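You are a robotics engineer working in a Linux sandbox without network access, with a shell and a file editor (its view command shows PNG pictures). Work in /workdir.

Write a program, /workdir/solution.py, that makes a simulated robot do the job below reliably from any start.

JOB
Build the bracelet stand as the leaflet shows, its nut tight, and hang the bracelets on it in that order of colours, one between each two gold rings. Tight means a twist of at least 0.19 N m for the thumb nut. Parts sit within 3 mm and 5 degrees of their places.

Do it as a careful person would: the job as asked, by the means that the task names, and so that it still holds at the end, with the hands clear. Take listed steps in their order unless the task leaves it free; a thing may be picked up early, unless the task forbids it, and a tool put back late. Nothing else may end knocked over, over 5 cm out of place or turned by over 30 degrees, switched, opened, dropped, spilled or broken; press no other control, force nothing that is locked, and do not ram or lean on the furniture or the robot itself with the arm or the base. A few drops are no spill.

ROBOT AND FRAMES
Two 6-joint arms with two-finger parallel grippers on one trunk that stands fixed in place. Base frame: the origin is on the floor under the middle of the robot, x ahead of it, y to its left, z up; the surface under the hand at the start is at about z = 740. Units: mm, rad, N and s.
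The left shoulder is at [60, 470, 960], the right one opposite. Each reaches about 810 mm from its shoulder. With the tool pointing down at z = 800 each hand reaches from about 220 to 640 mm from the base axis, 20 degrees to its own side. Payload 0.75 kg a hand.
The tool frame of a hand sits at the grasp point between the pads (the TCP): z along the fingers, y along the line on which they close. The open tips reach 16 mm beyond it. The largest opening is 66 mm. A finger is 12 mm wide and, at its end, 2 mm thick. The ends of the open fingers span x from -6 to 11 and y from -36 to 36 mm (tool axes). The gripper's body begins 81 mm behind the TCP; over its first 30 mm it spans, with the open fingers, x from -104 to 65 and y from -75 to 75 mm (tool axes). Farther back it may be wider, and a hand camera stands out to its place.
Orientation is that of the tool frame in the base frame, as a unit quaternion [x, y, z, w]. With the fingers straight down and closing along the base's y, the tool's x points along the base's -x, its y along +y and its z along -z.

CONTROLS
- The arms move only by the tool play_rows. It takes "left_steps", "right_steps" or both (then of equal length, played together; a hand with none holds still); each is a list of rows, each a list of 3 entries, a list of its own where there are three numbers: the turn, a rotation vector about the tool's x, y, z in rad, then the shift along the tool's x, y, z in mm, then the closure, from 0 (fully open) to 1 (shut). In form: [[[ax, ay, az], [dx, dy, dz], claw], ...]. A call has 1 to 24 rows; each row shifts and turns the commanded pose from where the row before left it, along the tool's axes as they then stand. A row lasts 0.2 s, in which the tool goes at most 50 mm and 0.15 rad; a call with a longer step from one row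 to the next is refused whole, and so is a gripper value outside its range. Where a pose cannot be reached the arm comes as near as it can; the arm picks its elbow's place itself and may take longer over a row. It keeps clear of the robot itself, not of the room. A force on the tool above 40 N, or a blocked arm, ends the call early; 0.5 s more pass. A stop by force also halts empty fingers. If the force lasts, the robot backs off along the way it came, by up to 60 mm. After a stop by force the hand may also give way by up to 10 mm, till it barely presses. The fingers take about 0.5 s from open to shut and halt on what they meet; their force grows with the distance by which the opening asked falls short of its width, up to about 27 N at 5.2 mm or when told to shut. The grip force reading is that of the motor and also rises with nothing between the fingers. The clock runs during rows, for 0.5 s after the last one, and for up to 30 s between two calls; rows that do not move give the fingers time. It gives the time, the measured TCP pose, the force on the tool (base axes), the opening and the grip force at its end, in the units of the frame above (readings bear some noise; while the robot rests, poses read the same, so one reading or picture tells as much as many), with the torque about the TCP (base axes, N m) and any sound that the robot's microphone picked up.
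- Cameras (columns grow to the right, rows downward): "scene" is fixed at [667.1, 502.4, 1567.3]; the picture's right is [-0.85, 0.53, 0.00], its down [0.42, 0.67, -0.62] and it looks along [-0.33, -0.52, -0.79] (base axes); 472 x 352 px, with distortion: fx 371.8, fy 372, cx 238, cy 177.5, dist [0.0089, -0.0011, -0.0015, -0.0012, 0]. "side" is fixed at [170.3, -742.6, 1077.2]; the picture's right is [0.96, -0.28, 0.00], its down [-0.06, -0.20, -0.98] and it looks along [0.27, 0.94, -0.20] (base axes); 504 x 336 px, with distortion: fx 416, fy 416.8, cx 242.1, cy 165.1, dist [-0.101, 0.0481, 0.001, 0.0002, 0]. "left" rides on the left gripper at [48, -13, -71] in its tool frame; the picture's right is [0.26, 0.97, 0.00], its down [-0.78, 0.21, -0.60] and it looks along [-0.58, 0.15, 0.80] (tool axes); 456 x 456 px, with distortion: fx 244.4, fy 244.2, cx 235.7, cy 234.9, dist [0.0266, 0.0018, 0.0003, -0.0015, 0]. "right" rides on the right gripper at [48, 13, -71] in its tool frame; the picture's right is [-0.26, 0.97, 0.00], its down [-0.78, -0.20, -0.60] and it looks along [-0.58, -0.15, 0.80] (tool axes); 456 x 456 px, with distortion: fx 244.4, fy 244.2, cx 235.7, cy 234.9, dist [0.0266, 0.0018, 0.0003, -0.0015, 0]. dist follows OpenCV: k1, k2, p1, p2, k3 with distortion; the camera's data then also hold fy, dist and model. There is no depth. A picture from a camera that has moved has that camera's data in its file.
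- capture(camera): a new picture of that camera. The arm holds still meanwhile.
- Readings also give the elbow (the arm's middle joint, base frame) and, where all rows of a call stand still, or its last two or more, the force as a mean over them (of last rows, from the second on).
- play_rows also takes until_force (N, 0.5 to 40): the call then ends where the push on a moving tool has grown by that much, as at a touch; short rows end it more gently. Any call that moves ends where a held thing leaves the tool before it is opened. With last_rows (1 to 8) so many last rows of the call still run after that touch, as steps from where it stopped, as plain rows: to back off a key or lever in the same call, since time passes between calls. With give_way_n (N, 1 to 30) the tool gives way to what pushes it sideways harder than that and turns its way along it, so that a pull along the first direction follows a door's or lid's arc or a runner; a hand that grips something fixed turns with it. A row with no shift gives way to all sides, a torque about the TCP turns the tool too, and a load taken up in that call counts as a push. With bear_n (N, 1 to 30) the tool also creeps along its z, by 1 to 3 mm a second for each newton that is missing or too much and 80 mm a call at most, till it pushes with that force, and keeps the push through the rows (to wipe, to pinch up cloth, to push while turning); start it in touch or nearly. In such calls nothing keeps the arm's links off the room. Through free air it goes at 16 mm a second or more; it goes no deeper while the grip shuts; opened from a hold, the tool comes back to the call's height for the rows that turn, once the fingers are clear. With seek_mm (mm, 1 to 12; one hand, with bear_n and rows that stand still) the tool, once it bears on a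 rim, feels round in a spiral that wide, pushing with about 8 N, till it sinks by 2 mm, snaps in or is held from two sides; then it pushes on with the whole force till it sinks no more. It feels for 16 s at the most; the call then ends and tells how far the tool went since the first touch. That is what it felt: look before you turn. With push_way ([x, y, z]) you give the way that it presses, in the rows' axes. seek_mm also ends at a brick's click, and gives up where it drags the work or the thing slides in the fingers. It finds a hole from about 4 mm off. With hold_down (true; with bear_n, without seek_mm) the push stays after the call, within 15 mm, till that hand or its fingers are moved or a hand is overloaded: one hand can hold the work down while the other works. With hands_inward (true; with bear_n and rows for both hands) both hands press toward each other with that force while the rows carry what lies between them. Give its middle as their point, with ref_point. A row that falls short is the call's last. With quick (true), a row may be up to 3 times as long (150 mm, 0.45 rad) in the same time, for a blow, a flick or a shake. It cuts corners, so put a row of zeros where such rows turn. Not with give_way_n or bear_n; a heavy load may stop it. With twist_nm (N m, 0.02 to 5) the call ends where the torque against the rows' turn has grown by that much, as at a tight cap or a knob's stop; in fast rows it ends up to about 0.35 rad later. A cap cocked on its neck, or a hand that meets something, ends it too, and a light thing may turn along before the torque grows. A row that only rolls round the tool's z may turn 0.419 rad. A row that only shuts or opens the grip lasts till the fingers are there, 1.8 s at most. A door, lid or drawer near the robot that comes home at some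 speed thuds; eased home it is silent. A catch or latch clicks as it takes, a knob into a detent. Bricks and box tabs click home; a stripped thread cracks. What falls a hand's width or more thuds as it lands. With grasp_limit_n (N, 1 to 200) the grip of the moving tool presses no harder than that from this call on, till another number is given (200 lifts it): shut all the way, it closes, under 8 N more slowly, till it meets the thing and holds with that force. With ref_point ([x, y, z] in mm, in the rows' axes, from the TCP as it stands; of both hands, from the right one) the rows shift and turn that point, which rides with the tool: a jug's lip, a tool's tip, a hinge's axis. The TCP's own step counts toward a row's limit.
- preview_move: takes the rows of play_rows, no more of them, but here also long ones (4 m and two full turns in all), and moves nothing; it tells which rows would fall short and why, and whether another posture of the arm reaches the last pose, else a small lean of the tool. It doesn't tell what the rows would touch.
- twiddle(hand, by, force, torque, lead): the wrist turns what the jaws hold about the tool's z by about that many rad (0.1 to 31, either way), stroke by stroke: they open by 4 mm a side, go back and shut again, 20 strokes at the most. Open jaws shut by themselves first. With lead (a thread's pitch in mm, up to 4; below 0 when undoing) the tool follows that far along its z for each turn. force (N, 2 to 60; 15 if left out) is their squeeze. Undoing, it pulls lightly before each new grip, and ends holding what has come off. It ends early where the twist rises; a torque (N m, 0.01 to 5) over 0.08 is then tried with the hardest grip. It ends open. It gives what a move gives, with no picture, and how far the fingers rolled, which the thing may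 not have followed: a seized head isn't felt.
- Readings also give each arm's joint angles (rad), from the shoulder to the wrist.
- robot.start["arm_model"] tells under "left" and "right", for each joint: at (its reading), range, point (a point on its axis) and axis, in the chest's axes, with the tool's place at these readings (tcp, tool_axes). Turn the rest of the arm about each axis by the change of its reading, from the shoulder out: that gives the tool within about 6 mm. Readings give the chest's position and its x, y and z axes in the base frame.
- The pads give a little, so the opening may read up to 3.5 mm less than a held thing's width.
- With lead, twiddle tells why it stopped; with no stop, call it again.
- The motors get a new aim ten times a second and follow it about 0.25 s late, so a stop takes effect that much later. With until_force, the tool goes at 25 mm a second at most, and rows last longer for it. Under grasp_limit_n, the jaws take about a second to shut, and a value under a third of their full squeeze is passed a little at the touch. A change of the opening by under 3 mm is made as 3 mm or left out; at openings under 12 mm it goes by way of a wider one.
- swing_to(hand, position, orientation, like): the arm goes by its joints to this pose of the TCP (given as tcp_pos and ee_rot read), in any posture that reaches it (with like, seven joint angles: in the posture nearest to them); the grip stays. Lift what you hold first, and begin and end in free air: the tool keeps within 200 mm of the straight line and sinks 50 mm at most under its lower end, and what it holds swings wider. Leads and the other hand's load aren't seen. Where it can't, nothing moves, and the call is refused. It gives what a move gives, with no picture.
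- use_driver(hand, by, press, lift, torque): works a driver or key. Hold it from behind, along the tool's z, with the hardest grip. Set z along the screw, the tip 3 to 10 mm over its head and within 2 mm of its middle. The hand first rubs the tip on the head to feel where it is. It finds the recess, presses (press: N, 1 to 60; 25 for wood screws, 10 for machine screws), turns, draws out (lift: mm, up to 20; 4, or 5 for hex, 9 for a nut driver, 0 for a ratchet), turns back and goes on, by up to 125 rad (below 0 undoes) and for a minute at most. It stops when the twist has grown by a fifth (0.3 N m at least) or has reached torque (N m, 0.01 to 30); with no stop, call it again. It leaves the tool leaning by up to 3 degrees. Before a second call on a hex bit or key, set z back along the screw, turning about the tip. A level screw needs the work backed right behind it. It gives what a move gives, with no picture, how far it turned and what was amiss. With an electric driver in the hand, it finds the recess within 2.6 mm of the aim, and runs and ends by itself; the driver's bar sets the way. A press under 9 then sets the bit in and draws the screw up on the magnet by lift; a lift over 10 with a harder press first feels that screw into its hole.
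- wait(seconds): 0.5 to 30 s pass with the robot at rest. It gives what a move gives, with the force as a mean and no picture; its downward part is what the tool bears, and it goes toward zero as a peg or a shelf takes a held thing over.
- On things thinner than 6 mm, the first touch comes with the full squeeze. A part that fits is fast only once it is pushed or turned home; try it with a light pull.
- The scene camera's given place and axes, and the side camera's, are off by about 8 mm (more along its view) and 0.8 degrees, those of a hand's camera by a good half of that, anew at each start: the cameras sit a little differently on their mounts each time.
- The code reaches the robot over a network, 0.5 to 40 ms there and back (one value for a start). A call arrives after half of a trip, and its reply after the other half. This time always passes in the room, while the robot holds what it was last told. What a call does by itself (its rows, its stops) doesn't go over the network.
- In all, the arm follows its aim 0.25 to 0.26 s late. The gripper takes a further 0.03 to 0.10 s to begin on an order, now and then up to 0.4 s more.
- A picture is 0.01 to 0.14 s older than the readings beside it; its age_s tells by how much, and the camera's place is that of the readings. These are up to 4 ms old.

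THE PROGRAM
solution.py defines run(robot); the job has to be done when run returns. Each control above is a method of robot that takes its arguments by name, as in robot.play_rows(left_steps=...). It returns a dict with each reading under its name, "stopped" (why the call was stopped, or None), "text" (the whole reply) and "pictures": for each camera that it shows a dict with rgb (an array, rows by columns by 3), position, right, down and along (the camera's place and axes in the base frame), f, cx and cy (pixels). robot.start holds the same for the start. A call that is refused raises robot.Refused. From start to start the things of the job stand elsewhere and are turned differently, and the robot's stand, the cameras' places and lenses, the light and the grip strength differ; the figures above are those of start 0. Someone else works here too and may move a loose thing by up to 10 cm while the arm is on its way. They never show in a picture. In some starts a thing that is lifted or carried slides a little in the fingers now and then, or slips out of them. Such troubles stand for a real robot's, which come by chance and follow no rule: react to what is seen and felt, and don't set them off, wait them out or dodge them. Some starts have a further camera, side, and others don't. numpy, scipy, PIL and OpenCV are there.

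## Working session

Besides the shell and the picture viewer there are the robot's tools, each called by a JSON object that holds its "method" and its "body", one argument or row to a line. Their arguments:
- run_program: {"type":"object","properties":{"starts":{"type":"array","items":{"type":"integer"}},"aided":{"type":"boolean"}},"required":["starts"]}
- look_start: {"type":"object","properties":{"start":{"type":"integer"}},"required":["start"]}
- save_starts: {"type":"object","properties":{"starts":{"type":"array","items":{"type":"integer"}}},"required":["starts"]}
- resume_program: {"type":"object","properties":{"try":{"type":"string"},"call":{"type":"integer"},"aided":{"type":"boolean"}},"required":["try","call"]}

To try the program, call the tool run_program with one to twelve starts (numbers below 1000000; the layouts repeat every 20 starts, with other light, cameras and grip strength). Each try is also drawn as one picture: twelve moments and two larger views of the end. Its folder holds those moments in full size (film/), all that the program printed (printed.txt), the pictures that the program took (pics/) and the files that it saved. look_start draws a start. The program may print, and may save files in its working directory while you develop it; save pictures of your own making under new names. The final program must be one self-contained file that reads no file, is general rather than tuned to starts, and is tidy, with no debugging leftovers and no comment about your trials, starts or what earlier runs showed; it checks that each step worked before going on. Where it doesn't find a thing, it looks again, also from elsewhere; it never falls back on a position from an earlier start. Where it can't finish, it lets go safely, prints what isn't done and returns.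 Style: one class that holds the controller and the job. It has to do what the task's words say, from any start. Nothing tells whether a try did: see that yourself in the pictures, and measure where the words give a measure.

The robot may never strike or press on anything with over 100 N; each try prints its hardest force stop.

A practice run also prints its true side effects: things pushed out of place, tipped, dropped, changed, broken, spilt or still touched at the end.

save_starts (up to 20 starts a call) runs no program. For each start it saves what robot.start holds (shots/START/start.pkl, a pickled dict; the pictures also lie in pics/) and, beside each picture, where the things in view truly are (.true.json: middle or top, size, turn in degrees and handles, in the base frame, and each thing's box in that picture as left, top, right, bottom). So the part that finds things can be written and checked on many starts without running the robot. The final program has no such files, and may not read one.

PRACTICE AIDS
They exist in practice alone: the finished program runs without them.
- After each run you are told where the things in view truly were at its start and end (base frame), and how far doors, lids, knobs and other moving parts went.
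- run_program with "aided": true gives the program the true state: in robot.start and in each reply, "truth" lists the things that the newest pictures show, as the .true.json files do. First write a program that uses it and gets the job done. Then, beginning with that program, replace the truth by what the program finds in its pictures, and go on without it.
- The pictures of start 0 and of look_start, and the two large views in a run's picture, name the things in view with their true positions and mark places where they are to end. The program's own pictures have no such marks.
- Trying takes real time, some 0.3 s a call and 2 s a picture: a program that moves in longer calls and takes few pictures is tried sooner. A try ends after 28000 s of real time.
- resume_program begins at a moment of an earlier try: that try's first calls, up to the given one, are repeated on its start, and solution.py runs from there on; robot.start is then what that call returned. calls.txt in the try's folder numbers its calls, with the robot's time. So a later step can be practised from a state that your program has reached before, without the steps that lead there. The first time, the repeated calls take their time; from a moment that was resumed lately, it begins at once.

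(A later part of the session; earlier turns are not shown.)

{"method": "run_program", "body": {
  "starts": [40,41,42,43,44,45,46,47,48,49,50,51]
}}

```text
start 40: the program ran to its end; ended at 1433 s after 777 calls; force stops 0; side effects: none; picture: runs/039_start40/film.png
truly, at the start (base frame, mm): square post middle [538.0, -175.0, 846.0], turned -90.0 degrees; square sleeve middle [461.0, 324.0, 760.0], turned 131.0 degrees; velvet bar middle [330.0, 35.0, 780.0], turned -90.0 degrees; bead bracelet middle [427.0, 230.0, 792.0], turned -171.0 degrees; bead bracelet middle [427.0, -210.0, 792.0], turned -171.0 degrees; bead bracelet middle [427.0, -110.0, 792.0], turned -171.0 degrees; bead bracelet middle [427.0, 280.0, 792.0], turned -171.0 degrees; bead bracelet middle [427.0, 180.0, 792.0], turned -171.0 degrees; bead bracelet middle [427.0, -160.0, 792.0], turned -171.0 degrees; thumb nut middle [535.0, 260.0, 760.0], turned 90.0 degrees; bracelet board middle [435.0, 35.0, 761.0], turned -90.0 degrees; marble foot middle [495.0, 35.0, 765.0], turned -90.0 degrees; bracelet stand leaflet middle [714.0, -20.0, 873.0], turned -85.0 degrees
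truly, at the end (base frame, mm): square post middle [495.0, 35.0, 850.0], turned -91.0 degrees; square sleeve middle [495.0, 35.0, 786.0], turned 178.0 degrees; velvet bar middle [495.0, 35.0, 913.0], turned -89.0 degrees; bead bracelet middle [496.0, 138.0, 905.0], turned 1.0 degrees; bead bracelet middle [494.0, 107.0, 905.0], turned 1.0 degrees; bead bracelet middle [494.0, 75.0, 905.0], turned 1.0 degrees; bead bracelet middle [496.0, -4.0, 905.0], turned 180.0 degrees; bead bracelet middle [495.0, -35.0, 905.0], turned 180.0 degrees; bead bracelet middle [496.0, -68.0, 905.0], turned 0.0 degrees; thumb nut middle [495.0, 35.0, 941.0], turned 124.0 degrees
[ 934.4] TROUBLE green there is no room to take the green ['hang:1737', 'thread:1717', 'fetch:1485', 'pick_up:1435', 'take:1403']
cpu 207.655355523

start 41: the program ran to its end; ended at 483 s after 239 calls; force stops 0; side effects: none; picture: runs/039_start41/film.png
truly, at the start (base frame, mm): square post middle [638.0, -175.0, 846.0], turned -90.0 degrees; square sleeve middle [370.0, 42.0, 748.0], turned 132.0 degrees; velvet bar middle [430.0, 35.0, 780.0], turned -90.0 degrees; bead bracelet middle [527.0, 230.0, 792.0], turned -178.0 degrees; bead bracelet middle [527.0, -210.0, 792.0], turned -178.0 degrees; bead bracelet middle [527.0, -110.0, 792.0], turned -178.0 degrees; bead bracelet middle [527.0, 280.0, 792.0], turned -178.0 degrees; bead bracelet middle [527.0, 180.0, 792.0], turned -178.0 degrees; bead bracelet middle [527.0, -160.0, 792.0], turned -178.0 degrees; thumb nut middle [631.0, 245.0, 760.0], turned -30.0 degrees; bracelet board middle [535.0, 35.0, 761.0], turned -90.0 degrees; marble foot middle [595.0, 35.0, 765.0], turned -90.0 degrees
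truly, at the end (base frame, mm): square post middle [595.0, 35.0, 850.0], turned -89.0 degrees; square sleeve middle [595.0, 34.0, 786.0], turned -179.0 degrees; velvet bar middle [595.0, 35.0, 913.0], turned -89.0 degrees; bead bracelet middle [527.0, 231.0, 792.0], turned -90.0 degrees; bead bracelet middle [527.0, -209.0, 792.0], turned -90.0 degrees; bead bracelet middle [527.0, -109.0, 792.0], turned -90.0 degrees; bead bracelet middle [527.0, 281.0, 792.0], turned -90.0 degrees; bead bracelet middle [527.0, 181.0, 792.0], turned -90.0 degrees; bead bracelet middle [527.0, -159.0, 792.0], turned -90.0 degrees; thumb nut middle [597.0, 179.0, 760.0], turned -33.0 degrees; marble foot middle [595.0, 35.0, 765.0], turned -90.0 degrees; bracelet board middle [535.0, 35.0, 761.0], turned -90.0 degrees; bracelet stand leaflet middle [825.0, -4.0, 873.0], turned -84.0 degrees
[ 364.6] TROUBLE nut the nut is not where it was ['start_nut:1594', 'bring:1541', 'fetch:1485', 'pick_up:1435', 'take:1401', 'watch:1383']
[ 385.5] TROUBLE nut the nut lies where no hand can take it ['start_nut:1594', 'bring:1541', 'fetch:1485', 'pick_up:1432']
[ 401.8] TROUBLE nut the nut lies where no hand can take it ['start_nut:1594', 'bring:1541', 'fetch:1485', 'pick_up:1432']
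[ 420.9] TROUBLE nut the nut lies where no hand can take it ['start_nut:1594', 'bring:1541', 'fetch:1485', 'pick_up:1432']
[ 434.6] TROUBLE nut the nut lies where no hand can take it ['start_nut:1594', 'bring:1541', 'fetch:1485', 'pick_up:1432']
[ 450.1] TROUBLE nut the nut lies where no hand can take it ['start_nut:1594', 'bring:1541', 'fetch:1485', 'pick_up:1432']
[ 466.6] TROUBLE nut the nut lies where no hand can take it ['start_nut:1594', 'bring:1541', 'fetch:1485', 'pick_up:1432']
[ 482.7] TROUBLE nut the nut lies where no hand can take it ['start_nut:1594', 'bring:1541', 'fetch:1485', 'pick_up:1432']
FAILED Mishap('the nut lies where no hand can take it') ['trial:1900', '<lambda>:1914', 'work:1758', 'steps:1802', 'persist:1796', 'persist:1791', 'start_nut:1594', 'bring:1541', 'fetch:1485', 'pick_up:1432']
cpu 110.742439804

start 42: the program ran to its end; ended at 1384 s after 715 calls; force stops 0; side effects: none; picture: runs/039_start42/film.png
truly, at the start (base frame, mm): square post middle [538.0, -175.0, 846.0], turned -90.0 degrees; square sleeve middle [390.0, 336.0, 756.0], turned -38.0 degrees; velvet bar middle [330.0, 35.0, 780.0], turned -90.0 degrees; bead bracelet middle [427.0, 230.0, 792.0], turned -173.0 degrees; bead bracelet middle [427.0, -210.0, 792.0], turned -173.0 degrees; bead bracelet middle [427.0, -110.0, 792.0], turned -173.0 degrees; bead bracelet middle [427.0, 280.0, 792.0], turned -173.0 degrees; bead bracelet middle [427.0, 180.0, 792.0], turned -173.0 degrees; bead bracelet middle [427.0, -160.0, 792.0], turned -173.0 degrees; thumb nut middle [550.0, 249.0, 760.0], turned 124.0 degrees; bracelet board middle [435.0, 35.0, 761.0], turned -90.0 degrees; marble foot middle [495.0, 35.0, 765.0], turned -90.0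 degrees; bracelet stand leaflet middle [721.0, -33.0, 873.0], turned -82.0 degrees
truly, at the end (base frame, mm): square post middle [495.0, 35.0, 850.0], turned -91.0 degrees; square sleeve middle [495.0, 35.0, 786.0], turned -1.0 degrees; velvet bar middle [495.0, 35.0, 913.0], turned -89.0 degrees; bead bracelet middle [493.0, 139.0, 905.0], turned 2.0 degrees; bead bracelet middle [494.0, 106.0, 905.0], turned -179.0 degrees; bead bracelet middle [495.0, 73.0, 905.0], turned 3.0 degrees; bead bracelet middle [496.0, -4.0, 905.0], turned 180.0 degrees; bead bracelet middle [496.0, -36.0, 905.0], turned 180.0 degrees; bead bracelet middle [497.0, -69.0, 905.0], turned 0.0 degrees; thumb nut middle [495.0, 35.0, 941.0], turned 161.0 degrees
cpu 209.819126503

start 43: the program ran to its end; ended at 1418 s after 785 calls; force stops 0; side effects: none; picture: runs/039_start43/film.png
truly, at the start (base frame, mm): square post middle [538.0, -175.0, 846.0], turned -90.0 degrees; square sleeve middle [521.0, 312.0, 760.0], turned 178.0 degrees; velvet bar middle [330.0, 35.0, 780.0], turned -90.0 degrees; bead bracelet middle [427.0, 230.0, 792.0], turned -172.0 degrees; bead bracelet middle [427.0, -210.0, 792.0], turned -172.0 degrees; bead bracelet middle [427.0, -110.0, 792.0], turned -172.0 degrees; bead bracelet middle [427.0, 280.0, 792.0], turned -172.0 degrees; bead bracelet middle [427.0, 180.0, 792.0], turned -172.0 degrees; bead bracelet middle [427.0, -160.0, 792.0], turned -172.0 degrees; thumb nut middle [535.0, 260.0, 760.0], turned 90.0 degrees; bracelet board middle [435.0, 35.0, 761.0], turned -90.0 degrees; marble foot middle [495.0, 35.0, 765.0], turned -90.0 degrees; bracelet stand leaflet middle [712.0, -48.0, 873.0], turned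 -84.0 degrees
truly, at the end (base frame, mm): square post middle [495.0, 35.0, 850.0], turned -91.0 degrees; square sleeve middle [495.0, 35.0, 786.0], turned -92.0 degrees; velvet bar middle [495.0, 35.0, 913.0], turned -91.0 degrees; bead bracelet middle [497.0, 140.0, 905.0], turned 0.0 degrees; bead bracelet middle [496.0, 107.0, 905.0], turned 1.0 degrees; bead bracelet middle [496.0, 73.0, 905.0], turned -2.0 degrees; bead bracelet middle [495.0, -5.0, 905.0], turned 178.0 degrees; bead bracelet middle [495.0, -35.0, 905.0], turned -1.0 degrees; bead bracelet middle [493.0, -69.0, 905.0], turned -2.0 degrees; thumb nut middle [495.0, 35.0, 941.0], turned 144.0 degrees; oil vial middle [445.0, -645.0, 774.0], turned -90.0 degrees
[ 910.4] TROUBLE green there is no room to take the green ['hang:1737', 'thread:1717', 'fetch:1485', 'pick_up:1435', 'take:1403']
cpu 215.304119881

start 44: the program ran to its end; ended at 1365 s after 743 calls; force stops 0; side effects: none; picture: runs/039_start44/film.png
truly, at the start (base frame, mm): square post middle [538.0, -175.0, 846.0], turned -90.0 degrees; square sleeve middle [600.0, 329.0, 748.0], turned -50.0 degrees; velvet bar middle [330.0, 35.0, 780.0], turned -90.0 degrees; bead bracelet middle [427.0, 230.0, 792.0], turned -178.0 degrees; bead bracelet middle [427.0, -210.0, 792.0], turned -178.0 degrees; bead bracelet middle [427.0, -110.0, 792.0], turned -178.0 degrees; bead bracelet middle [427.0, 280.0, 792.0], turned -178.0 degrees; bead bracelet middle [427.0, 180.0, 792.0], turned -178.0 degrees; bead bracelet middle [427.0, -160.0, 792.0], turned -178.0 degrees; thumb nut middle [527.0, 241.0, 760.0], turned -166.0 degrees; bracelet board middle [435.0, 35.0, 761.0], turned -90.0 degrees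; marble foot middle [495.0, 35.0, 765.0], turned -90.0 degrees; bracelet stand leaflet middle [733.0, 8.0, 873.0], turned -101.0 degrees
truly, at the end (base frame, mm): square post middle [495.0, 35.0, 850.0], turned -91.0 degrees; square sleeve middle [495.0, 35.0, 786.0], turned -2.0 degrees; velvet bar middle [495.0, 35.0, 913.0], turned -89.0 degrees; bead bracelet middle [494.0, 139.0, 905.0], turned 2.0 degrees; bead bracelet middle [494.0, 106.0, 905.0], turned -1.0 degrees; bead bracelet middle [495.0, 75.0, 905.0], turned -176.0 degrees; bead bracelet middle [496.0, -4.0, 905.0], turned -178.0 degrees; bead bracelet middle [496.0, -35.0, 905.0], turned -177.0 degrees; bead bracelet middle [496.0, -69.0, 905.0], turned -1.0 degrees; thumb nut middle [495.0, 35.0, 941.0], turned -130.0 degrees; oil vial middle [445.0, -645.0, 774.0], turned -90.0 degrees
cpu 216.282541076

start 45: the program ran to its end; ended at 1365 s after 723 calls; force stops 0; side effects: none; picture: runs/039_start45/film.png
truly, at the start (base frame, mm): square post middle [638.0, -175.0, 846.0], turned -90.0 degrees; square sleeve middle [564.0, 356.0, 748.0], turned 64.0 degrees; velvet bar middle [430.0, 35.0, 780.0], turned -90.0 degrees; bead bracelet middle [527.0, 230.0, 792.0], turned -178.0 degrees; bead bracelet middle [527.0, -210.0, 792.0], turned -178.0 degrees; bead bracelet middle [527.0, -110.0, 792.0], turned -178.0 degrees; bead bracelet middle [527.0, 280.0, 792.0], turned -178.0 degrees; bead bracelet middle [527.0, 180.0, 792.0], turned -178.0 degrees; bead bracelet middle [527.0, -160.0, 792.0], turned -178.0 degrees; thumb nut middle [635.0, 260.0, 760.0], turned 90.0 degrees; bracelet board middle [535.0, 35.0, 761.0], turned -90.0 degrees
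truly, at the end (base frame, mm): square post middle [595.0, 35.0, 850.0], turned -91.0 degrees; square sleeve middle [595.0, 35.0, 786.0], turned 89.0 degrees; velvet bar middle [595.0, 35.0, 913.0], turned -91.0 degrees; bead bracelet middle [596.0, 138.0, 905.0], turned -1.0 degrees; bead bracelet middle [596.0, 105.0, 905.0], turned 180.0 degrees; bead bracelet middle [596.0, 74.0, 905.0], turned -179.0 degrees; bead bracelet middle [594.0, -4.0, 905.0], turned 179.0 degrees; bead bracelet middle [593.0, -37.0, 905.0], turned 178.0 degrees; bead bracelet middle [593.0, -70.0, 905.0], turned -4.0 degrees; thumb nut middle [595.0, 35.0, 941.0], turned 153.0 degrees
[1229.8] TROUBLE purple there is no room to take the purple ['hang:1737', 'thread:1717', 'fetch:1485', 'pick_up:1435', 'take:1403']
cpu 184.422256979

start 46: the program ran to its end; ended at 1457 s after 609 calls; force stops 0; side effects: none; picture: runs/039_start46/film.png
truly, at the start (base frame, mm): square post middle [538.0, -125.0, 846.0], turned -90.0 degrees; square sleeve middle [586.0, -31.0, 755.0], turned -93.0 degrees; velvet bar middle [330.0, 85.0, 780.0], turned -90.0 degrees; bead bracelet middle [427.0, 280.0, 792.0], turned 179.0 degrees; bead bracelet middle [427.0, -160.0, 792.0], turned 179.0 degrees; bead bracelet middle [427.0, -60.0, 792.0], turned 179.0 degrees; bead bracelet middle [427.0, 330.0, 792.0], turned 179.0 degrees; bead bracelet middle [427.0, 230.0, 792.0], turned 179.0 degrees; bead bracelet middle [427.0, -110.0, 792.0], turned 179.0 degrees; thumb nut middle [535.0, 310.0, 760.0], turned 90.0 degrees; bracelet board middle [435.0, 85.0, 761.0], turned -90.0 degrees; marble foot middle [495.0, 85.0, 765.0], turned -90.0 degrees
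truly, at the end (base frame, mm): square post middle [495.0, 85.0, 850.0], turned -91.0 degrees; square sleeve middle [495.0, 85.0, 786.0], turned -93.0 degrees; velvet bar middle [330.0, 81.0, 780.0], turned -90.0 degrees; bead bracelet middle [427.0, 279.0, 792.0], turned 90.0 degrees; bead bracelet middle [427.0, -161.0, 792.0], turned 90.0 degrees; bead bracelet middle [427.0, -61.0, 792.0], turned 90.0 degrees; bead bracelet middle [427.0, 329.0, 792.0], turned 90.0 degrees; bead bracelet middle [427.0, 229.0, 792.0], turned 90.0 degrees; bead bracelet middle [427.0, -111.0, 792.0], turned 90.0 degrees; thumb nut middle [535.0, 310.0, 760.0], turned 90.0 degrees; bracelet stand leaflet middle [719.0, 97.0, 873.0], turned -90.0 degrees; marble foot middle [495.0, 85.0, 765.0], turned -90.0 degrees; bracelet board middle [435.0, 85.0, 761.0], turned -90.0 degrees
[ 269.4] TROUBLE bar stopped in row 12 (left hand): the held thing left the tool; the commanded pose is now the measured one ['mount:1558', 'bring:1541', 'fetch:1485', 'pick_up:1436', 'move:1059', 'trace:1050', 'follow:1870', 'follow:1017', 'play:1864', 'play:981']
[ 446.7] TROUBLE bar the bar is nowhere to be seen ['search:1254']
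[ 614.0] TROUBLE bar the bar is nowhere to be seen ['search:1254']
[ 783.0] TROUBLE bar the bar is nowhere to be seen ['search:1254']
[ 950.4] TROUBLE bar the bar is nowhere to be seen ['search:1254']
[1118.9] TROUBLE bar the bar is nowhere to be seen ['search:1254']
[1287.8] TROUBLE bar the bar is nowhere to be seen ['search:1254']
[1456.8] TROUBLE bar the bar is nowhere to be seen ['search:1254']
FAILED Mishap('the bar is nowhere to be seen') ['trial:1900', '<lambda>:1914', 'work:1758', 'steps:1802', 'persist:1796', 'persist:1790', 'search:1254']
cpu 176.753509928

start 47: the program ran to its end; ended at 1315 s after 685 calls; force stops 0; side effects: none; picture: runs/039_start47/film.png
truly, at the start (base frame, mm): square post middle [588.0, -125.0, 846.0], turned -90.0 degrees; square sleeve middle [634.0, 311.0, 756.0], turned -90.0 degrees; velvet bar middle [380.0, 85.0, 780.0], turned -90.0 degrees; bead bracelet middle [477.0, 280.0, 792.0], turned -173.0 degrees; bead bracelet middle [477.0, -160.0, 792.0], turned -173.0 degrees; bead bracelet middle [477.0, -60.0, 792.0], turned -173.0 degrees; bead bracelet middle [477.0, 330.0, 792.0], turned -173.0 degrees; bead bracelet middle [477.0, 230.0, 792.0], turned -173.0 degrees; bead bracelet middle [477.0, -110.0, 792.0], turned -173.0 degrees; thumb nut middle [578.0, 330.0, 760.0], turned 36.0 degrees; bracelet board middle [485.0, 85.0, 761.0], turned -90.0 degrees; marble foot middle [545.0, 85.0, 765.0], turned -90.0 degrees
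truly, at the end (base frame, mm): square post middle [545.0, 85.0, 850.0], turned -91.0 degrees; square sleeve middle [545.0, 85.0, 786.0], turned 179.0 degrees; velvet bar middle [545.0, 85.0, 913.0], turned -91.0 degrees; bead bracelet middle [547.0, 188.0, 905.0], turned -1.0 degrees; bead bracelet middle [546.0, 157.0, 905.0], turned 180.0 degrees; bead bracelet middle [546.0, 123.0, 905.0], turned -2.0 degrees; bead bracelet middle [544.0, 47.0, 905.0], turned 179.0 degrees; bead bracelet middle [543.0, 15.0, 905.0], turned 178.0 degrees; bead bracelet middle [542.0, -19.0, 905.0], turned -2.0 degrees; thumb nut middle [545.0, 85.0, 941.0], turned 82.0 degrees; oil vial middle [495.0, -595.0, 774.0], turned -90.0 degrees; bracelet board middle [485.0, 85.0, 761.0], turned -90.0 degrees
cpu 187.164965717

start 48: the program ran to its end; ended at 1434 s after 745 calls; force stops 0; side effects: none; picture: runs/039_start48/film.png
truly, at the start (base frame, mm): square post middle [538.0, -175.0, 846.0], turned -90.0 degrees; square sleeve middle [576.0, 343.0, 754.0], turned 151.0 degrees; velvet bar middle [330.0, 35.0, 780.0], turned -90.0 degrees; bead bracelet middle [427.0, 230.0, 792.0], turned -174.0 degrees; bead bracelet middle [427.0, -210.0, 792.0], turned -174.0 degrees; bead bracelet middle [427.0, -110.0, 792.0], turned -174.0 degrees; bead bracelet middle [427.0, 280.0, 792.0], turned -174.0 degrees; bead bracelet middle [427.0, 180.0, 792.0], turned -174.0 degrees; bead bracelet middle [427.0, -160.0, 792.0], turned -174.0 degrees; thumb nut middle [535.0, 260.0, 760.0], turned 90.0 degrees; bracelet board middle [435.0, 35.0, 761.0], turned -90.0 degrees; marble foot middle [495.0, 35.0, 765.0], turned -90.0 degrees; bracelet stand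 leaflet middle [731.0, 43.0, 873.0], turned -95.0 degrees
truly, at the end (base frame, mm): square post middle [495.0, 35.0, 850.0], turned -90.0 degrees; square sleeve middle [495.0, 34.0, 786.0], turned 90.0 degrees; velvet bar middle [495.0, 35.0, 913.0], turned -93.0 degrees; bead bracelet middle [427.0, 229.0, 792.0], turned 90.0 degrees; bead bracelet middle [427.0, -211.0, 792.0], turned 90.0 degrees; bead bracelet middle [427.0, -111.0, 792.0], turned 90.0 degrees; bead bracelet middle [427.0, 279.0, 792.0], turned 90.0 degrees; bead bracelet middle [427.0, 179.0, 792.0], turned 90.0 degrees; bead bracelet middle [427.0, -161.0, 792.0], turned 90.0 degrees; thumb nut middle [535.0, 260.0, 760.0], turned 90.0 degrees; bracelet board middle [435.0, 35.0, 761.0], turned -90.0 degrees; marble foot middle [495.0, 35.0, 765.0], turned -90.0 degrees; polish bottle middle [545.0, -610.0, 781.0], turned -90.0 degrees
[ 394.2] TROUBLE bar the bar does not go in ['mount:1558', 'bring:1553', 'insert:1524']
[ 521.3] TROUBLE bar the bar does not go in ['mount:1558', 'bring:1553', 'insert:1524']
[ 568.5] TROUBLE bar the bar is not where it was ['mount:1570', 'watch:1383']
[ 726.9] TROUBLE bar the foot is not where it was ['search:1252', 'scan:1243', 'look:1861', 'look:963']
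[ 900.9] TROUBLE bar the bar is nowhere to be seen ['search:1254']
[1078.0] TROUBLE bar the bar is nowhere to be seen ['search:1254']
[1254.5] TROUBLE bar the bar is nowhere to be seen ['search:1254']
[1434.3] TROUBLE bar the bar is nowhere to be seen ['search:1254']
FAILED Mishap('the bar is nowhere to be seen') ['trial:1900', '<lambda>:1914', 'work:1758', 'steps:1802', 'persist:1796', 'persist:1790', 'search:1254']
cpu 247.874610836

start 49: the program ran to its end; ended at 1505 s after 824 calls; force stops 0; side effects: none; picture: runs/039_start49/film.png
truly, at the start (base frame, mm): square post middle [588.0, -175.0, 846.0], turned -90.0 degrees; square sleeve middle [463.0, 138.0, 760.0], turned 78.0 degrees; velvet bar middle [380.0, 35.0, 780.0], turned -90.0 degrees; bead bracelet middle [477.0, 230.0, 792.0], turned -175.0 degrees; bead bracelet middle [477.0, -210.0, 792.0], turned -175.0 degrees; bead bracelet middle [477.0, -110.0, 792.0], turned -175.0 degrees; bead bracelet middle [477.0, 280.0, 792.0], turned -175.0 degrees; bead bracelet middle [477.0, 180.0, 792.0], turned -175.0 degrees; bead bracelet middle [477.0, -160.0, 792.0], turned -175.0 degrees; thumb nut middle [572.0, 267.0, 760.0], turned -85.0 degrees; bracelet board middle [485.0, 35.0, 761.0], turned -90.0 degrees; marble foot middle [545.0, 35.0, 765.0], turned -90.0 degrees
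truly, at the end (base frame, mm): square post middle [545.0, 35.0, 850.0], turned -90.0 degrees; square sleeve middle [545.0, 35.0, 786.0], turned 178.0 degrees; velvet bar middle [545.0, 35.0, 913.0], turned -90.0 degrees; bead bracelet middle [547.0, 137.0, 905.0], turned 0.0 degrees; bead bracelet middle [545.0, 105.0, 905.0], turned -180.0 degrees; bead bracelet middle [545.0, 76.0, 905.0], turned 179.0 degrees; bead bracelet middle [545.0, -4.0, 905.0], turned 178.0 degrees; bead bracelet middle [544.0, -36.0, 905.0], turned 179.0 degrees; bead bracelet middle [543.0, -69.0, 905.0], turned -1.0 degrees; thumb nut middle [545.0, 35.0, 941.0], turned -40.0 degrees
cpu 217.560540146

start 50: the program ran to its end; ended at 1434 s after 758 calls; force stops 0; side effects: none; picture: runs/039_start50/film.png
truly, at the start (base frame, mm): square post middle [538.0, -175.0, 846.0], turned -90.0 degrees; square sleeve middle [523.0, -130.0, 760.0], turned -167.0 degrees; velvet bar middle [330.0, 35.0, 780.0], turned -90.0 degrees; bead bracelet middle [427.0, 230.0, 792.0], turned -90.0 degrees; bead bracelet middle [427.0, -210.0, 792.0], turned -91.0 degrees; bead bracelet middle [427.0, -110.0, 792.0], turned -91.0 degrees; bead bracelet middle [427.0, 280.0, 792.0], turned -90.0 degrees; bead bracelet middle [427.0, 180.0, 792.0], turned -90.0 degrees; bead bracelet middle [427.0, -160.0, 792.0], turned -91.0 degrees; thumb nut middle [543.0, 244.0, 760.0], turned 48.0 degrees; bracelet board middle [435.0, 35.0, 761.0], turned -90.0 degrees; marble foot middle [495.0, 35.0, 765.0], turned -90.0 degrees; bracelet stand leaflet middle [732.0, 46.0, 873.0], turned -99.0 degrees
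truly, at the end (base frame, mm): square post middle [495.0, 35.0, 850.0], turned -90.0 degrees; square sleeve middle [494.0, 36.0, 786.0], turned -180.0 degrees; velvet bar middle [495.0, 35.0, 913.0], turned -90.0 degrees; bead bracelet middle [495.0, 138.0, 905.0], turned 0.0 degrees; bead bracelet middle [495.0, 107.0, 905.0], turned 180.0 degrees; bead bracelet middle [495.0, 75.0, 905.0], turned 2.0 degrees; bead bracelet middle [495.0, -3.0, 905.0], turned 1.0 degrees; bead bracelet middle [494.0, -36.0, 905.0], turned 0.0 degrees; bead bracelet middle [495.0, -67.0, 905.0], turned -1.0 degrees; thumb nut middle [495.0, 35.0, 941.0], turned 96.0 degrees
[ 371.1] TROUBLE nut the nut is not where it was ['start_nut:1594', 'bring:1541', 'fetch:1485', 'pick_up:1435', 'take:1401', 'watch:1383']
cpu 222.536040259

start 51: the program ran to its end; ended at 1282 s after 670 calls; force stops 0; side effects: none; picture: runs/039_start51/film.png
truly, at the start (base frame, mm): square post middle [538.0, -175.0, 846.0], turned -90.0 degrees; square sleeve middle [427.0, 324.0, 760.0], turned -13.0 degrees; velvet bar middle [330.0, 35.0, 780.0], turned -90.0 degrees; bead bracelet middle [427.0, 230.0, 792.0], turned -171.0 degrees; bead bracelet middle [427.0, -210.0, 792.0], turned -171.0 degrees; bead bracelet middle [427.0, -110.0, 792.0], turned -171.0 degrees; bead bracelet middle [427.0, 280.0, 792.0], turned -171.0 degrees; bead bracelet middle [427.0, 180.0, 792.0], turned -171.0 degrees; bead bracelet middle [427.0, -160.0, 792.0], turned -171.0 degrees; thumb nut middle [546.0, 260.0, 760.0], turned -81.0 degrees; bracelet board middle [435.0, 35.0, 761.0], turned -90.0 degrees; marble foot middle [495.0, 35.0, 765.0], turned -90.0 degrees; bracelet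 stand leaflet middle [732.0, 117.0, 873.0], turned -84.0 degrees
truly, at the end (base frame, mm): square post middle [495.0, 35.0, 850.0], turned -91.0 degrees; square sleeve middle [495.0, 35.0, 786.0], turned 89.0 degrees; velvet bar middle [495.0, 35.0, 913.0], turned -91.0 degrees; bead bracelet middle [496.0, 138.0, 905.0], turned -1.0 degrees; bead bracelet middle [496.0, 107.0, 905.0], turned 173.0 degrees; bead bracelet middle [496.0, 73.0, 905.0], turned -177.0 degrees; bead bracelet middle [494.0, -5.0, 905.0], turned 178.0 degrees; bead bracelet middle [493.0, -35.0, 905.0], turned -5.0 degrees; bead bracelet middle [493.0, -71.0, 905.0], turned -4.0 degrees; thumb nut middle [495.0, 35.0, 941.0], turned -43.0 degrees; oil vial middle [445.0, -645.0, 774.0], turned -90.0 degrees
[ 789.6] TROUBLE green there is no room to take the green ['hang:1737', 'thread:1717', 'fetch:1485', 'pick_up:1435', 'take:1403']
cpu 189.532800809
```

```bash
cd /workdir; du -sh runs; cat dev/lg.sh; for s in 40 42 43 44 45 47 49 50 51; do echo == $s; grep -h "stroke\|STROKE\|ASKEW" runs/039_start$s/log.txt | tail -9 | cut -c1-110; done
```

```text
1.9G	runs
#!/bin/sh
grep -v -e '  move' -e '  pic' /workdir/runs/$1/log.txt | cut -c1-${2:-150}
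== 40
[ 804.8] stroke False 2 27.99 0.41 0.02 
[ 820.0] stroke False 3 27.85 0.38 0.02 
[ 834.8] stroke False 4 27.93 0.6 0.02 
[ 853.3] stroke False 5 27.92 0.96 0.02 
[ 868.4] stroke False 6 27.94 0.7 0.02 
[ 880.3] stroke True 7 27.99 0.74 0.02 
[ 898.9] stroke False 8 27.88 0.31 0.02 
[ 914.1] stroke True 9 27.85 0.41 0.02 
[ 914.1] ASKEW [-0.31, -0.17, 135.01, 0.07, 0.07, 0.44]
== 42
[ 766.8] stroke False 0 28.81 0.62 0.08 
[ 788.9] stroke False 0 28.33 0.63 0.08 
[ 809.8] stroke False 1 28.17 1.18 0.08 
[ 824.0] stroke False 2 27.83 0.07 0.08 
[ 840.1] stroke False 3 27.81 0.08 0.08 
[ 852.7] stroke True 4 27.77 0.45 0.08 
[ 870.2] stroke False 5 27.89 0.35 0.08 
[ 882.6] stroke True 6 27.76 0.28 0.08 
[ 882.6] ASKEW [0.24, 0.13, 135.18, -0.06, 0.13, 1.16]
== 43
[ 777.2] stroke False 0 28.88 0.09 -0.1 
[ 797.2] stroke False 0 28.51 -0.13 -0.1 
[ 813.9] stroke False 1 28.2 -0.42 -0.1 
[ 831.3] stroke False 2 27.97 -0.52 -0.1 
[ 850.4] stroke False 3 27.75 -0.25 -0.1 
[ 865.8] stroke False 4 27.86 -0.54 -0.1 
[ 880.2] stroke True 5 27.79 0.05 -0.1 
[ 892.3] stroke True 6 27.75 -0.26 -0.1 
[ 892.3] ASKEW [-0.39, 0.06, 135.2, -0.0, -0.05, -0.71]
== 44
[ 763.3] stroke False 0 28.73 0.17 -0.1 
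[ 779.3] stroke False 0 28.3 0.04 -0.1 
[ 799.8] stroke False 1 28.02 1.66 -0.1 
[ 814.7] stroke False 2 27.81 0.55 -0.1 
[ 827.9] stroke True 3 27.78 1.67 -0.1 
[ 843.0] stroke False 4 27.89 0.77 -0.1 
[ 860.4] stroke False 5 27.94 1.14 -0.1 
[ 875.2] stroke True 6 27.83 0.91 -0.1 
[ 875.2] ASKEW [-0.25, -0.22, 135.28, 0.1, 0.08, 0.76]
== 45
[ 729.9] stroke False 0 28.35 -0.63 -0.01 
[ 745.3] stroke False 1 28.22 -0.46 -0.01 
[ 760.3] stroke False 2 28.03 -0.86 -0.01 
[ 774.5] stroke False 3 27.94 -0.68 -0.01 
[ 789.1] stroke False 4 27.72 -0.67 -0.01 
[ 803.6] stroke False 5 27.84 -0.75 -0.01 
[ 815.5] stroke True 6 27.62 0.21 -0.01 
[ 829.3] stroke True 7 27.81 -0.38 -0.01 
[ 829.3] ASKEW [0.11, -0.04, 134.74, 0.06, 0.09, -0.96]
== 47
[ 688.3] stroke False 0 29.59 -0.03 0.01 
[ 707.8] stroke False 0 29.36 -0.01 0.0 
[ 729.2] stroke False 0 28.89 0.06 0.0 
[ 751.6] stroke False 0 28.61 0.11 0.0 
[ 771.5] stroke False 0 28.21 0.24 0.0 
[ 791.3] stroke False 1 28.0 0.03 0.0 
[ 803.8] stroke True 2 27.91 -0.57 0.0 
[ 816.4] stroke True 3 27.91 -0.56 0.0 
[ 816.4] ASKEW [-0.43, 0.17, 135.44, -0.03, -0.06, -1.45]
== 49
[ 889.0] stroke False 5 27.75 -1.22 -0.03 
[ 903.3] stroke False 6 27.75 -1.33 -0.03 
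[ 917.0] stroke False 7 27.84 -1.48 -0.03 
[ 933.6] stroke False 8 27.82 -1.55 -0.03 
[ 947.0] stroke False 9 27.78 -1.84 -0.03 
[ 959.7] stroke True 10 27.82 -1.74 -0.03 
[ 970.9] stroke True 11 27.9 -1.7 -0.03 
[ 970.9] ASKEW [-1.67, -0.14, 135.24, 0.04, -0.62, -3.75]
[ 987.5] ASKEW [-0.5, 0.83, 135.14, -0.09, -0.26, -0.47]
== 50
[ 832.8] stroke False 0 28.69 -0.17 -0.16 
[ 850.0] stroke False 0 28.4 -0.13 -0.16 
[ 866.2] stroke False 1 28.0 -0.01 -0.16 
[ 883.7] stroke False 2 27.91 -0.55 -0.16 
[ 893.9] stroke True 3 28.01 -0.34 -0.16 
[ 907.2] stroke False 4 27.82 -0.65 -0.16 
[ 920.7] stroke True 5 27.82 0.01 -0.16 
[ 920.7] ASKEW [-2.58, 3.5, 134.38, -1.26, -0.88, -0.19]
[ 937.9] ASKEW [0.32, -0.55, 134.31, 0.05, 0.3, 0.23]
== 51
[ 664.1] stroke False 0 28.94 -0.15 0.07 
[ 686.8] stroke False 0 28.73 -0.25 0.07 
[ 706.7] stroke False 0 28.42 0.04 0.08 
[ 722.4] stroke False 1 28.1 -0.71 0.08 
[ 736.6] stroke False 2 27.84 -0.49 0.08 
[ 749.9] stroke False 3 27.74 -0.75 0.08 
[ 759.6] stroke True 4 27.82 -0.34 0.08 
[ 771.8] stroke True 5 27.78 -0.38 0.08 
[ 771.8] ASKEW [-0.56, -0.07, 134.33, 0.04, -0.09, -0.96]
```

```bash
cd /workdir; grep -v "  move\|  pic" runs/039_start48/log.txt | sed -n '/PICK bar/,/568.5/p' | cut -c1-150 | head -90
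```

```text
[ 224.6] PICK bar left 9.5 [ 5.3 -0.  -8.5] [-105.0, -0.0, 28.0, 0.0, 0.0, 0.0]
[ 254.0] TURN bar left 14.0 width 38.8 yaw 0
[ 268.1] OBSERVER [400.3 -11.7 967.8] [ 9.1  3.2 -2.7]
[ 276.4] HOVER bar [1.17, 0.56, 194.97, 0.13, 0.22, -0.09]
[ 281.8] PECK bar [1.2, -0.17, 194.57, -0.39, -1.47, 0.52]
[ 291.9] HOVER bar [0.99, 0.31, 195.71, -0.06, 0.31, -0.13]
[ 297.3] PECK bar [0.89, -2.06, 194.78, -0.26, -0.41, 0.32]
[ 302.1] HOVER bar [0.87, -0.59, 199.38, -0.22, -0.49, 0.26]
[ 307.4] PECK bar [1.08, -0.06, 194.63, -0.74, -0.99, 0.68]
[ 312.5] HOVER bar [1.06, 0.07, 197.18, -0.08, 0.42, 0.21]
[ 318.1] PECK bar [0.74, -0.96, 194.66, -0.63, -1.16, 0.22]
[ 327.6] HOVER bar [0.91, -0.56, 197.56, 0.06, 0.29, 0.1]
[ 333.1] PECK bar [0.67, -1.59, 194.64, -0.6, -0.76, 0.38]
[ 343.4] HOVER bar [0.26, 0.4, 196.66, 0.07, -0.28, -0.1]
[ 348.6] PECK bar [0.52, -2.28, 194.68, -0.09, -0.97, 0.21]
[ 353.8] HOVER bar [1.01, -0.28, 194.99, 0.1, 0.34, -0.09]
[ 359.0] PECK bar [0.76, 0.1, 194.77, -1.09, -0.52, 0.45]
[ 364.4] HOVER bar [0.55, -1.03, 194.61, -0.22, -0.16, -0.43]
[ 369.7] PECK bar [0.53, -3.2, 194.77, -0.85, -0.22, 0.32]
[ 374.9] HOVER bar [0.42, -0.32, 198.01, -0.06, 0.13, -0.2]
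[ 380.2] PECK bar [0.4, 0.64, 194.67, -0.84, -0.16, 0.17]
[ 389.2] HOVER bar [0.54, 0.47, 197.32, -0.3, -0.01, 0.02]
[ 394.2] PECK bar [1.01, 0.23, 194.98, -0.85, -1.13, 0.38]
[ 394.2] TROUBLE bar the bar does not go in ['mount:1558', 'bring:1553', 'insert:1524']
[ 394.2] MARK trouble_bar0 call 279
[ 395.9] TURN bar left 14.3 width 38.8 yaw 0
[ 399.6] OBSERVER [394.9 -11.3 968.8] [ 9.1  3.2 -2.7]
[ 420.8] HOVER bar [0.09, -0.07, 196.22, 0.4, 0.4, -0.08]
[ 426.0] PECK bar [0.13, 0.38, 194.84, -0.35, -1.42, 0.67]
[ 431.1] HOVER bar [-0.57, 0.31, 195.6, 0.64, 0.26, -0.08]
[ 436.3] PECK bar [-0.46, 0.96, 194.3, -0.88, -1.21, 0.54]
[ 441.1] HOVER bar [-0.16, -1.09, 195.45, -0.08, 0.09, 0.16]
[ 446.4] PECK bar [-0.03, -0.31, 194.13, -0.6, -0.9, 0.15]
[ 451.2] HOVER bar [-0.17, 0.47, 194.27, 0.12, 0.07, 0.29]
[ 456.6] PECK bar [-0.3, 1.17, 194.28, -0.5, -0.28, 0.25]
[ 461.5] HOVER bar [-0.43, -0.11, 197.49, -0.08, -0.2, 0.05]
[ 466.8] PECK bar [-0.17, -0.18, 194.23, -0.59, -0.35, -0.15]
[ 471.7] HOVER bar [-0.38, -0.08, 197.33, 0.38, 0.07, -0.0]
[ 476.9] PECK bar [0.27, 0.74, 194.06, -0.66, -0.45, -0.02]
[ 481.6] HOVER bar [-0.31, 0.23, 196.7, 0.09, 0.37, 0.06]
[ 486.9] PECK bar [-0.04, -1.0, 194.06, -0.69, -0.83, 0.33]
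[ 491.7] HOVER bar [-0.15, 0.26, 195.28, 0.02, -0.27, -0.21]
[ 496.9] PECK bar [0.31, -0.14, 194.18, -1.14, -0.43, -0.05]
[ 506.1] HOVER bar [-0.0, 0.39, 195.83, 0.24, 0.25, -0.26]
[ 511.3] PECK bar [-0.29, -1.07, 194.03, -0.65, -0.78, 0.19]
[ 516.0] HOVER bar [-0.37, 0.22, 196.98, -0.14, 0.32, -0.23]
[ 521.3] PECK bar [0.48, -0.49, 193.95, -0.7, -0.91, 0.28]
[ 521.3] TROUBLE bar the bar does not go in ['mount:1558', 'bring:1553', 'insert:1524']
[ 521.3] MARK trouble_bar1 call 396
[ 525.9] TURN bar left 14.1 width 38.8 yaw 0
[ 530.9] OBSERVER [362.7 -25.3 965.1] [ 9.   3.3 -2.7]
[ 538.8] HOVER bar [-0.16, 0.22, 194.37, -0.32, -0.45, 0.12]
[ 544.0] PECK bar [2.92, -0.29, 188.48, 0.12, 1.11, -0.03]
[ 554.2] SEAT bar [2.83, 2.19, 185.78, -5.56, -4.2, -0.01]
[ 558.2] SEAT bar [2.76, 1.77, 185.2, -4.8, -4.04, -0.05]
[ 562.5] SEAT bar [2.59, 1.53, 184.2, -4.1, -3.21, 0.05]
[ 566.3] SEAT bar [2.56, 1.36, 183.62, -3.75, -3.06, -0.08]
[ 568.5] TROUBLE bar the bar is not where it was ['mount:1570', 'watch:1383']
```

```bash
cd /workdir; for s in 40 42 43 44 45 47 49 51; do rm -rf runs/039_start$s/pics runs/039_start$s/p*.pkl runs/039_start$s/o*.jpg; done; du -sh runs; sed -n '/PICK bar/,/297.3/p' runs/039_start48/log.txt | cut -c1-170; cat dev/pv.py
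```

```text
652M	runs
[ 224.6] PICK bar left 9.5 [ 5.3 -0.  -8.5] [-105.0, -0.0, 28.0, 0.0, 0.0, 0.0]
[ 234.0]   move r 29 [ 297. -339. 1056.] e [ 4.  4.  5.  7.  8. -6.] [-2.9  0.9 -3.7] F [3.4, 2.0, 1.4]
[ 241.6]   move l 16 [296.  70. 837.] e [-1. -7.  1. 11.  4. -3.] [ 1.1 -0.2  3.6] F [1.2, -5.8, -2.3]
[ 241.6]   pic 83 left  board:0.68/173/4,4 foot:0.79/42/3,3 post:0.77/60/0,0 bar:0.67/166/3,3
[ 244.6]   move l 8 [311.  72. 808.] e [ 1.  1.  3. -3. -1.  6.] [-0.4  1.2 -1.3] F [-2.3, 3.9, 1.6]
[ 244.6]   pic 84 left  board:0.69/165/5,5 foot:0.82/77/2,2 post:0.74/23/0,0 bar:0.63/186/1,1
[ 248.0]   move l 10 [325.  70. 786.] e [-1.  2. -0. -3. -1.  5.] [-0.8 -0.  -1.1] F [-2.6, 4.0, 1.7]
[ 248.0]   pic 85 left  board:0.64/149/2,2 foot:0.82/64/3,3 post:0.89/17/0,0 bar:0.58/196/2,2
[ 250.0]   pic 86 left  board:0.60/98/1,1 foot:0.88/52/3,3 post:0.81/21/0,0 bar:0.63/195/0,0
[ 254.0]   move l 13 [324.  69. 830.] e [-4.  4.  0.  0.  0. -1.] [-1.8 -0.5 -1.7] F [0.2, -0.3, -6.1]
[ 254.0]   pic 87 left  board:0.62/52/0,0 foot:0.69/53/2,2 post:0.75/59/1,1 bar:0.51/156/3240,11
[ 254.0] TURN bar left 14.0 width 38.8 yaw 0
[ 259.8]   move l 17 [488.  71. 997.] e [ 1.  2.  6. -4.  5.  4.] [-1.4  1.4 -4. ] F [-5.5, 6.1, -3.5]
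[ 259.8]   pic 88 left  board:0.94/56/1,1 foot:0.89/45/2,2 post:0.85/49/1,1 bar:0.62/188/7,7
[ 268.1]   move r 28 [400. -12. 968.] e [ -3.   7. -10.   3.   6. -15.] [2.8 0.2 0.4] F [-2.2, -2.8, 1.1]
[ 268.1] OBSERVER [400.3 -11.7 967.8] [ 9.1  3.2 -2.7]
[ 268.1]   pic 89 left  board:0.94/56/1,1 foot:0.89/45/1,1 post:0.85/49/0,0 bar:0.62/189/5,5
[ 268.1]   pic 90 right post:0.71/44/4,4 bar:0.61/124/23,23
[ 271.4]   move l 6 [488.  72. 980.] e [-1.  2. -7. -5.  2.  2.] [-0.1 -2.   0.9] F [6.8, -8.0, -0.9]
[ 271.4]   pic 91 left  board:0.94/41/1,1 foot:0.89/46/1,1 post:0.86/46/0,0 bar:0.61/185/3,3
[ 271.4]   pic 92 right post:0.70/44/1,1 bar:0.60/130/3,3
[ 274.1]   move l 5 [488.  73. 969.] e [ 2.  3. -1. -6. -4.  2.] [ 0.4 -0.7 -1.3] F [1.3, -0.9, 1.2]
[ 274.1]   pic 93 left  board:0.92/35/1,1 foot:0.88/47/1,1 post:0.84/83/0,0 bar:0.61/186/2,2
[ 274.1]   pic 94 right post:0.73/44/2,2 bar:0.61/127/1,1
[ 276.4]   move l 3 [488.  74. 964.] e [ 3.  3. -1. -4.  1.  4.] [ 0.7  0.6 -1.2] F [4.8, -5.3, -2.3]
[ 276.4]   pic 95 left  board:0.98/36/0,0 foot:0.88/48/1,1 post:0.84/72/0,0 bar:0.61/185/3,3
[ 276.4]   pic 96 right post:0.76/42/1,1 bar:0.59/130/3,3
[ 276.4] HOVER bar [1.17, 0.56, 194.97, 0.13, 0.22, -0.09]
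[ 281.8]   move l 18 [491.  75. 963.] e [  3.  -5.  -6.  11.  -3. -10.] [3.8 0.9 6.1] F [5.2, -7.2, 1.6]
[ 281.8]   pic 97 left  board:0.97/37/0,0 foot:0.92/49/1,1 post:0.83/74/2,2 bar:0.61/186/11,11
[ 281.8]   pic 98 right post:0.75/38/1,1 bar:0.59/128/15,15
[ 281.8] PECK bar [1.2, -0.17, 194.57, -0.39, -1.47, 0.52]
[ 284.4]   move l 4 [489.  74. 969.] e [-2. -1.  8.  3. -8. -6.] [-1.1 -0.7 -1.4] F [-2.6, 2.9, -3.8]
[ 284.4]   pic 99 left  board:0.98/36/0,0 foot:0.92/49/0,0 post:0.86/83/1,1 bar:0.60/184/7,7
[ 284.4]   pic 100 right post:0.72/42/2,2 bar:0.59/123/7,7
[ 286.9]   move l 3 [488.  74. 965.] e [ 0.  2. -3. -4.  1.  3.] [ 0.  -0.5 -0.5] F [1.2, -0.6, 0.9]
[ 286.9]   pic 101 left  board:0.98/35/0,0 foot:0.91/50/0,0 post:0.86/78/0,0 bar:0.63/193/6,6
[ 286.9]   pic 102 right post:0.76/42/1,1 bar:0.57/124/6,6
[ 289.5]   move l 3 [487.  75. 967.] e [ 3. -1. 10. -1. -9.  1.] [ 0.1  1.4 -2.7] F [7.7, -7.7, -0.3]
[ 289.5]   pic 103 left  board:0.94/34/0,0 foot:0.86/47/1,1 post:0.84/76/1,1 bar:0.61/189/6,6
[ 289.5]   pic 104 right post:0.76/44/1,1 bar:0.60/126/5,5
[ 291.9]   move l 3 [486.  74. 965.] e [-0. -1.  3.  1. -4.  0.] [-0.1 -0.2 -0.1] F [7.2, -8.2, -0.5]
[ 291.9]   pic 105 left  board:0.96/35/0,0 foot:0.92/50/2,2 post:0.83/71/1,1 bar:0.60/185/5,5
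[ 291.9]   pic 106 right post:0.78/43/1,1 bar:0.56/123/13,13
[ 291.9] HOVER bar [0.99, 0.31, 195.71, -0.06, 0.31, -0.13]
[ 297.3]   move l 18 [485.  74. 963.] e [ -1. -10.  -0.   6.  -1. -12.] [ 0.3 -0.2  6.3] F [5.0, -5.9, 1.5]
import sys,cv2,numpy as np,glob
run=glob.glob('/workdir/runs/%s_*'%sys.argv[1])[0] if '_' not in sys.argv[1] else '/workdir/runs/'+sys.argv[1]
cols=int(sys.argv[2]); size=int(sys.argv[3]); ims=[]
for n in sys.argv[4:]:
    im=cv2.imread('%s/o%03d.jpg'%(run,int(n))); im=cv2.resize(im,(size,size),interpolation=cv2.INTER_AREA)
    cv2.putText(im,n,(size-45,size-8),0,.6,(0,255,255),2); ims.append(im)
while len(ims)%cols: ims.append(ims[0]*0)
cv2.imwrite('/workdir/v/a.png',np.vstack([np.hstack(ims[i:i+cols]) for i in range(0,len(ims),cols)]))
```

```bash
cd /workdir; python dev/pv.py 039_start48 2 700 86 87 97 98
```

```text
(no output)
```

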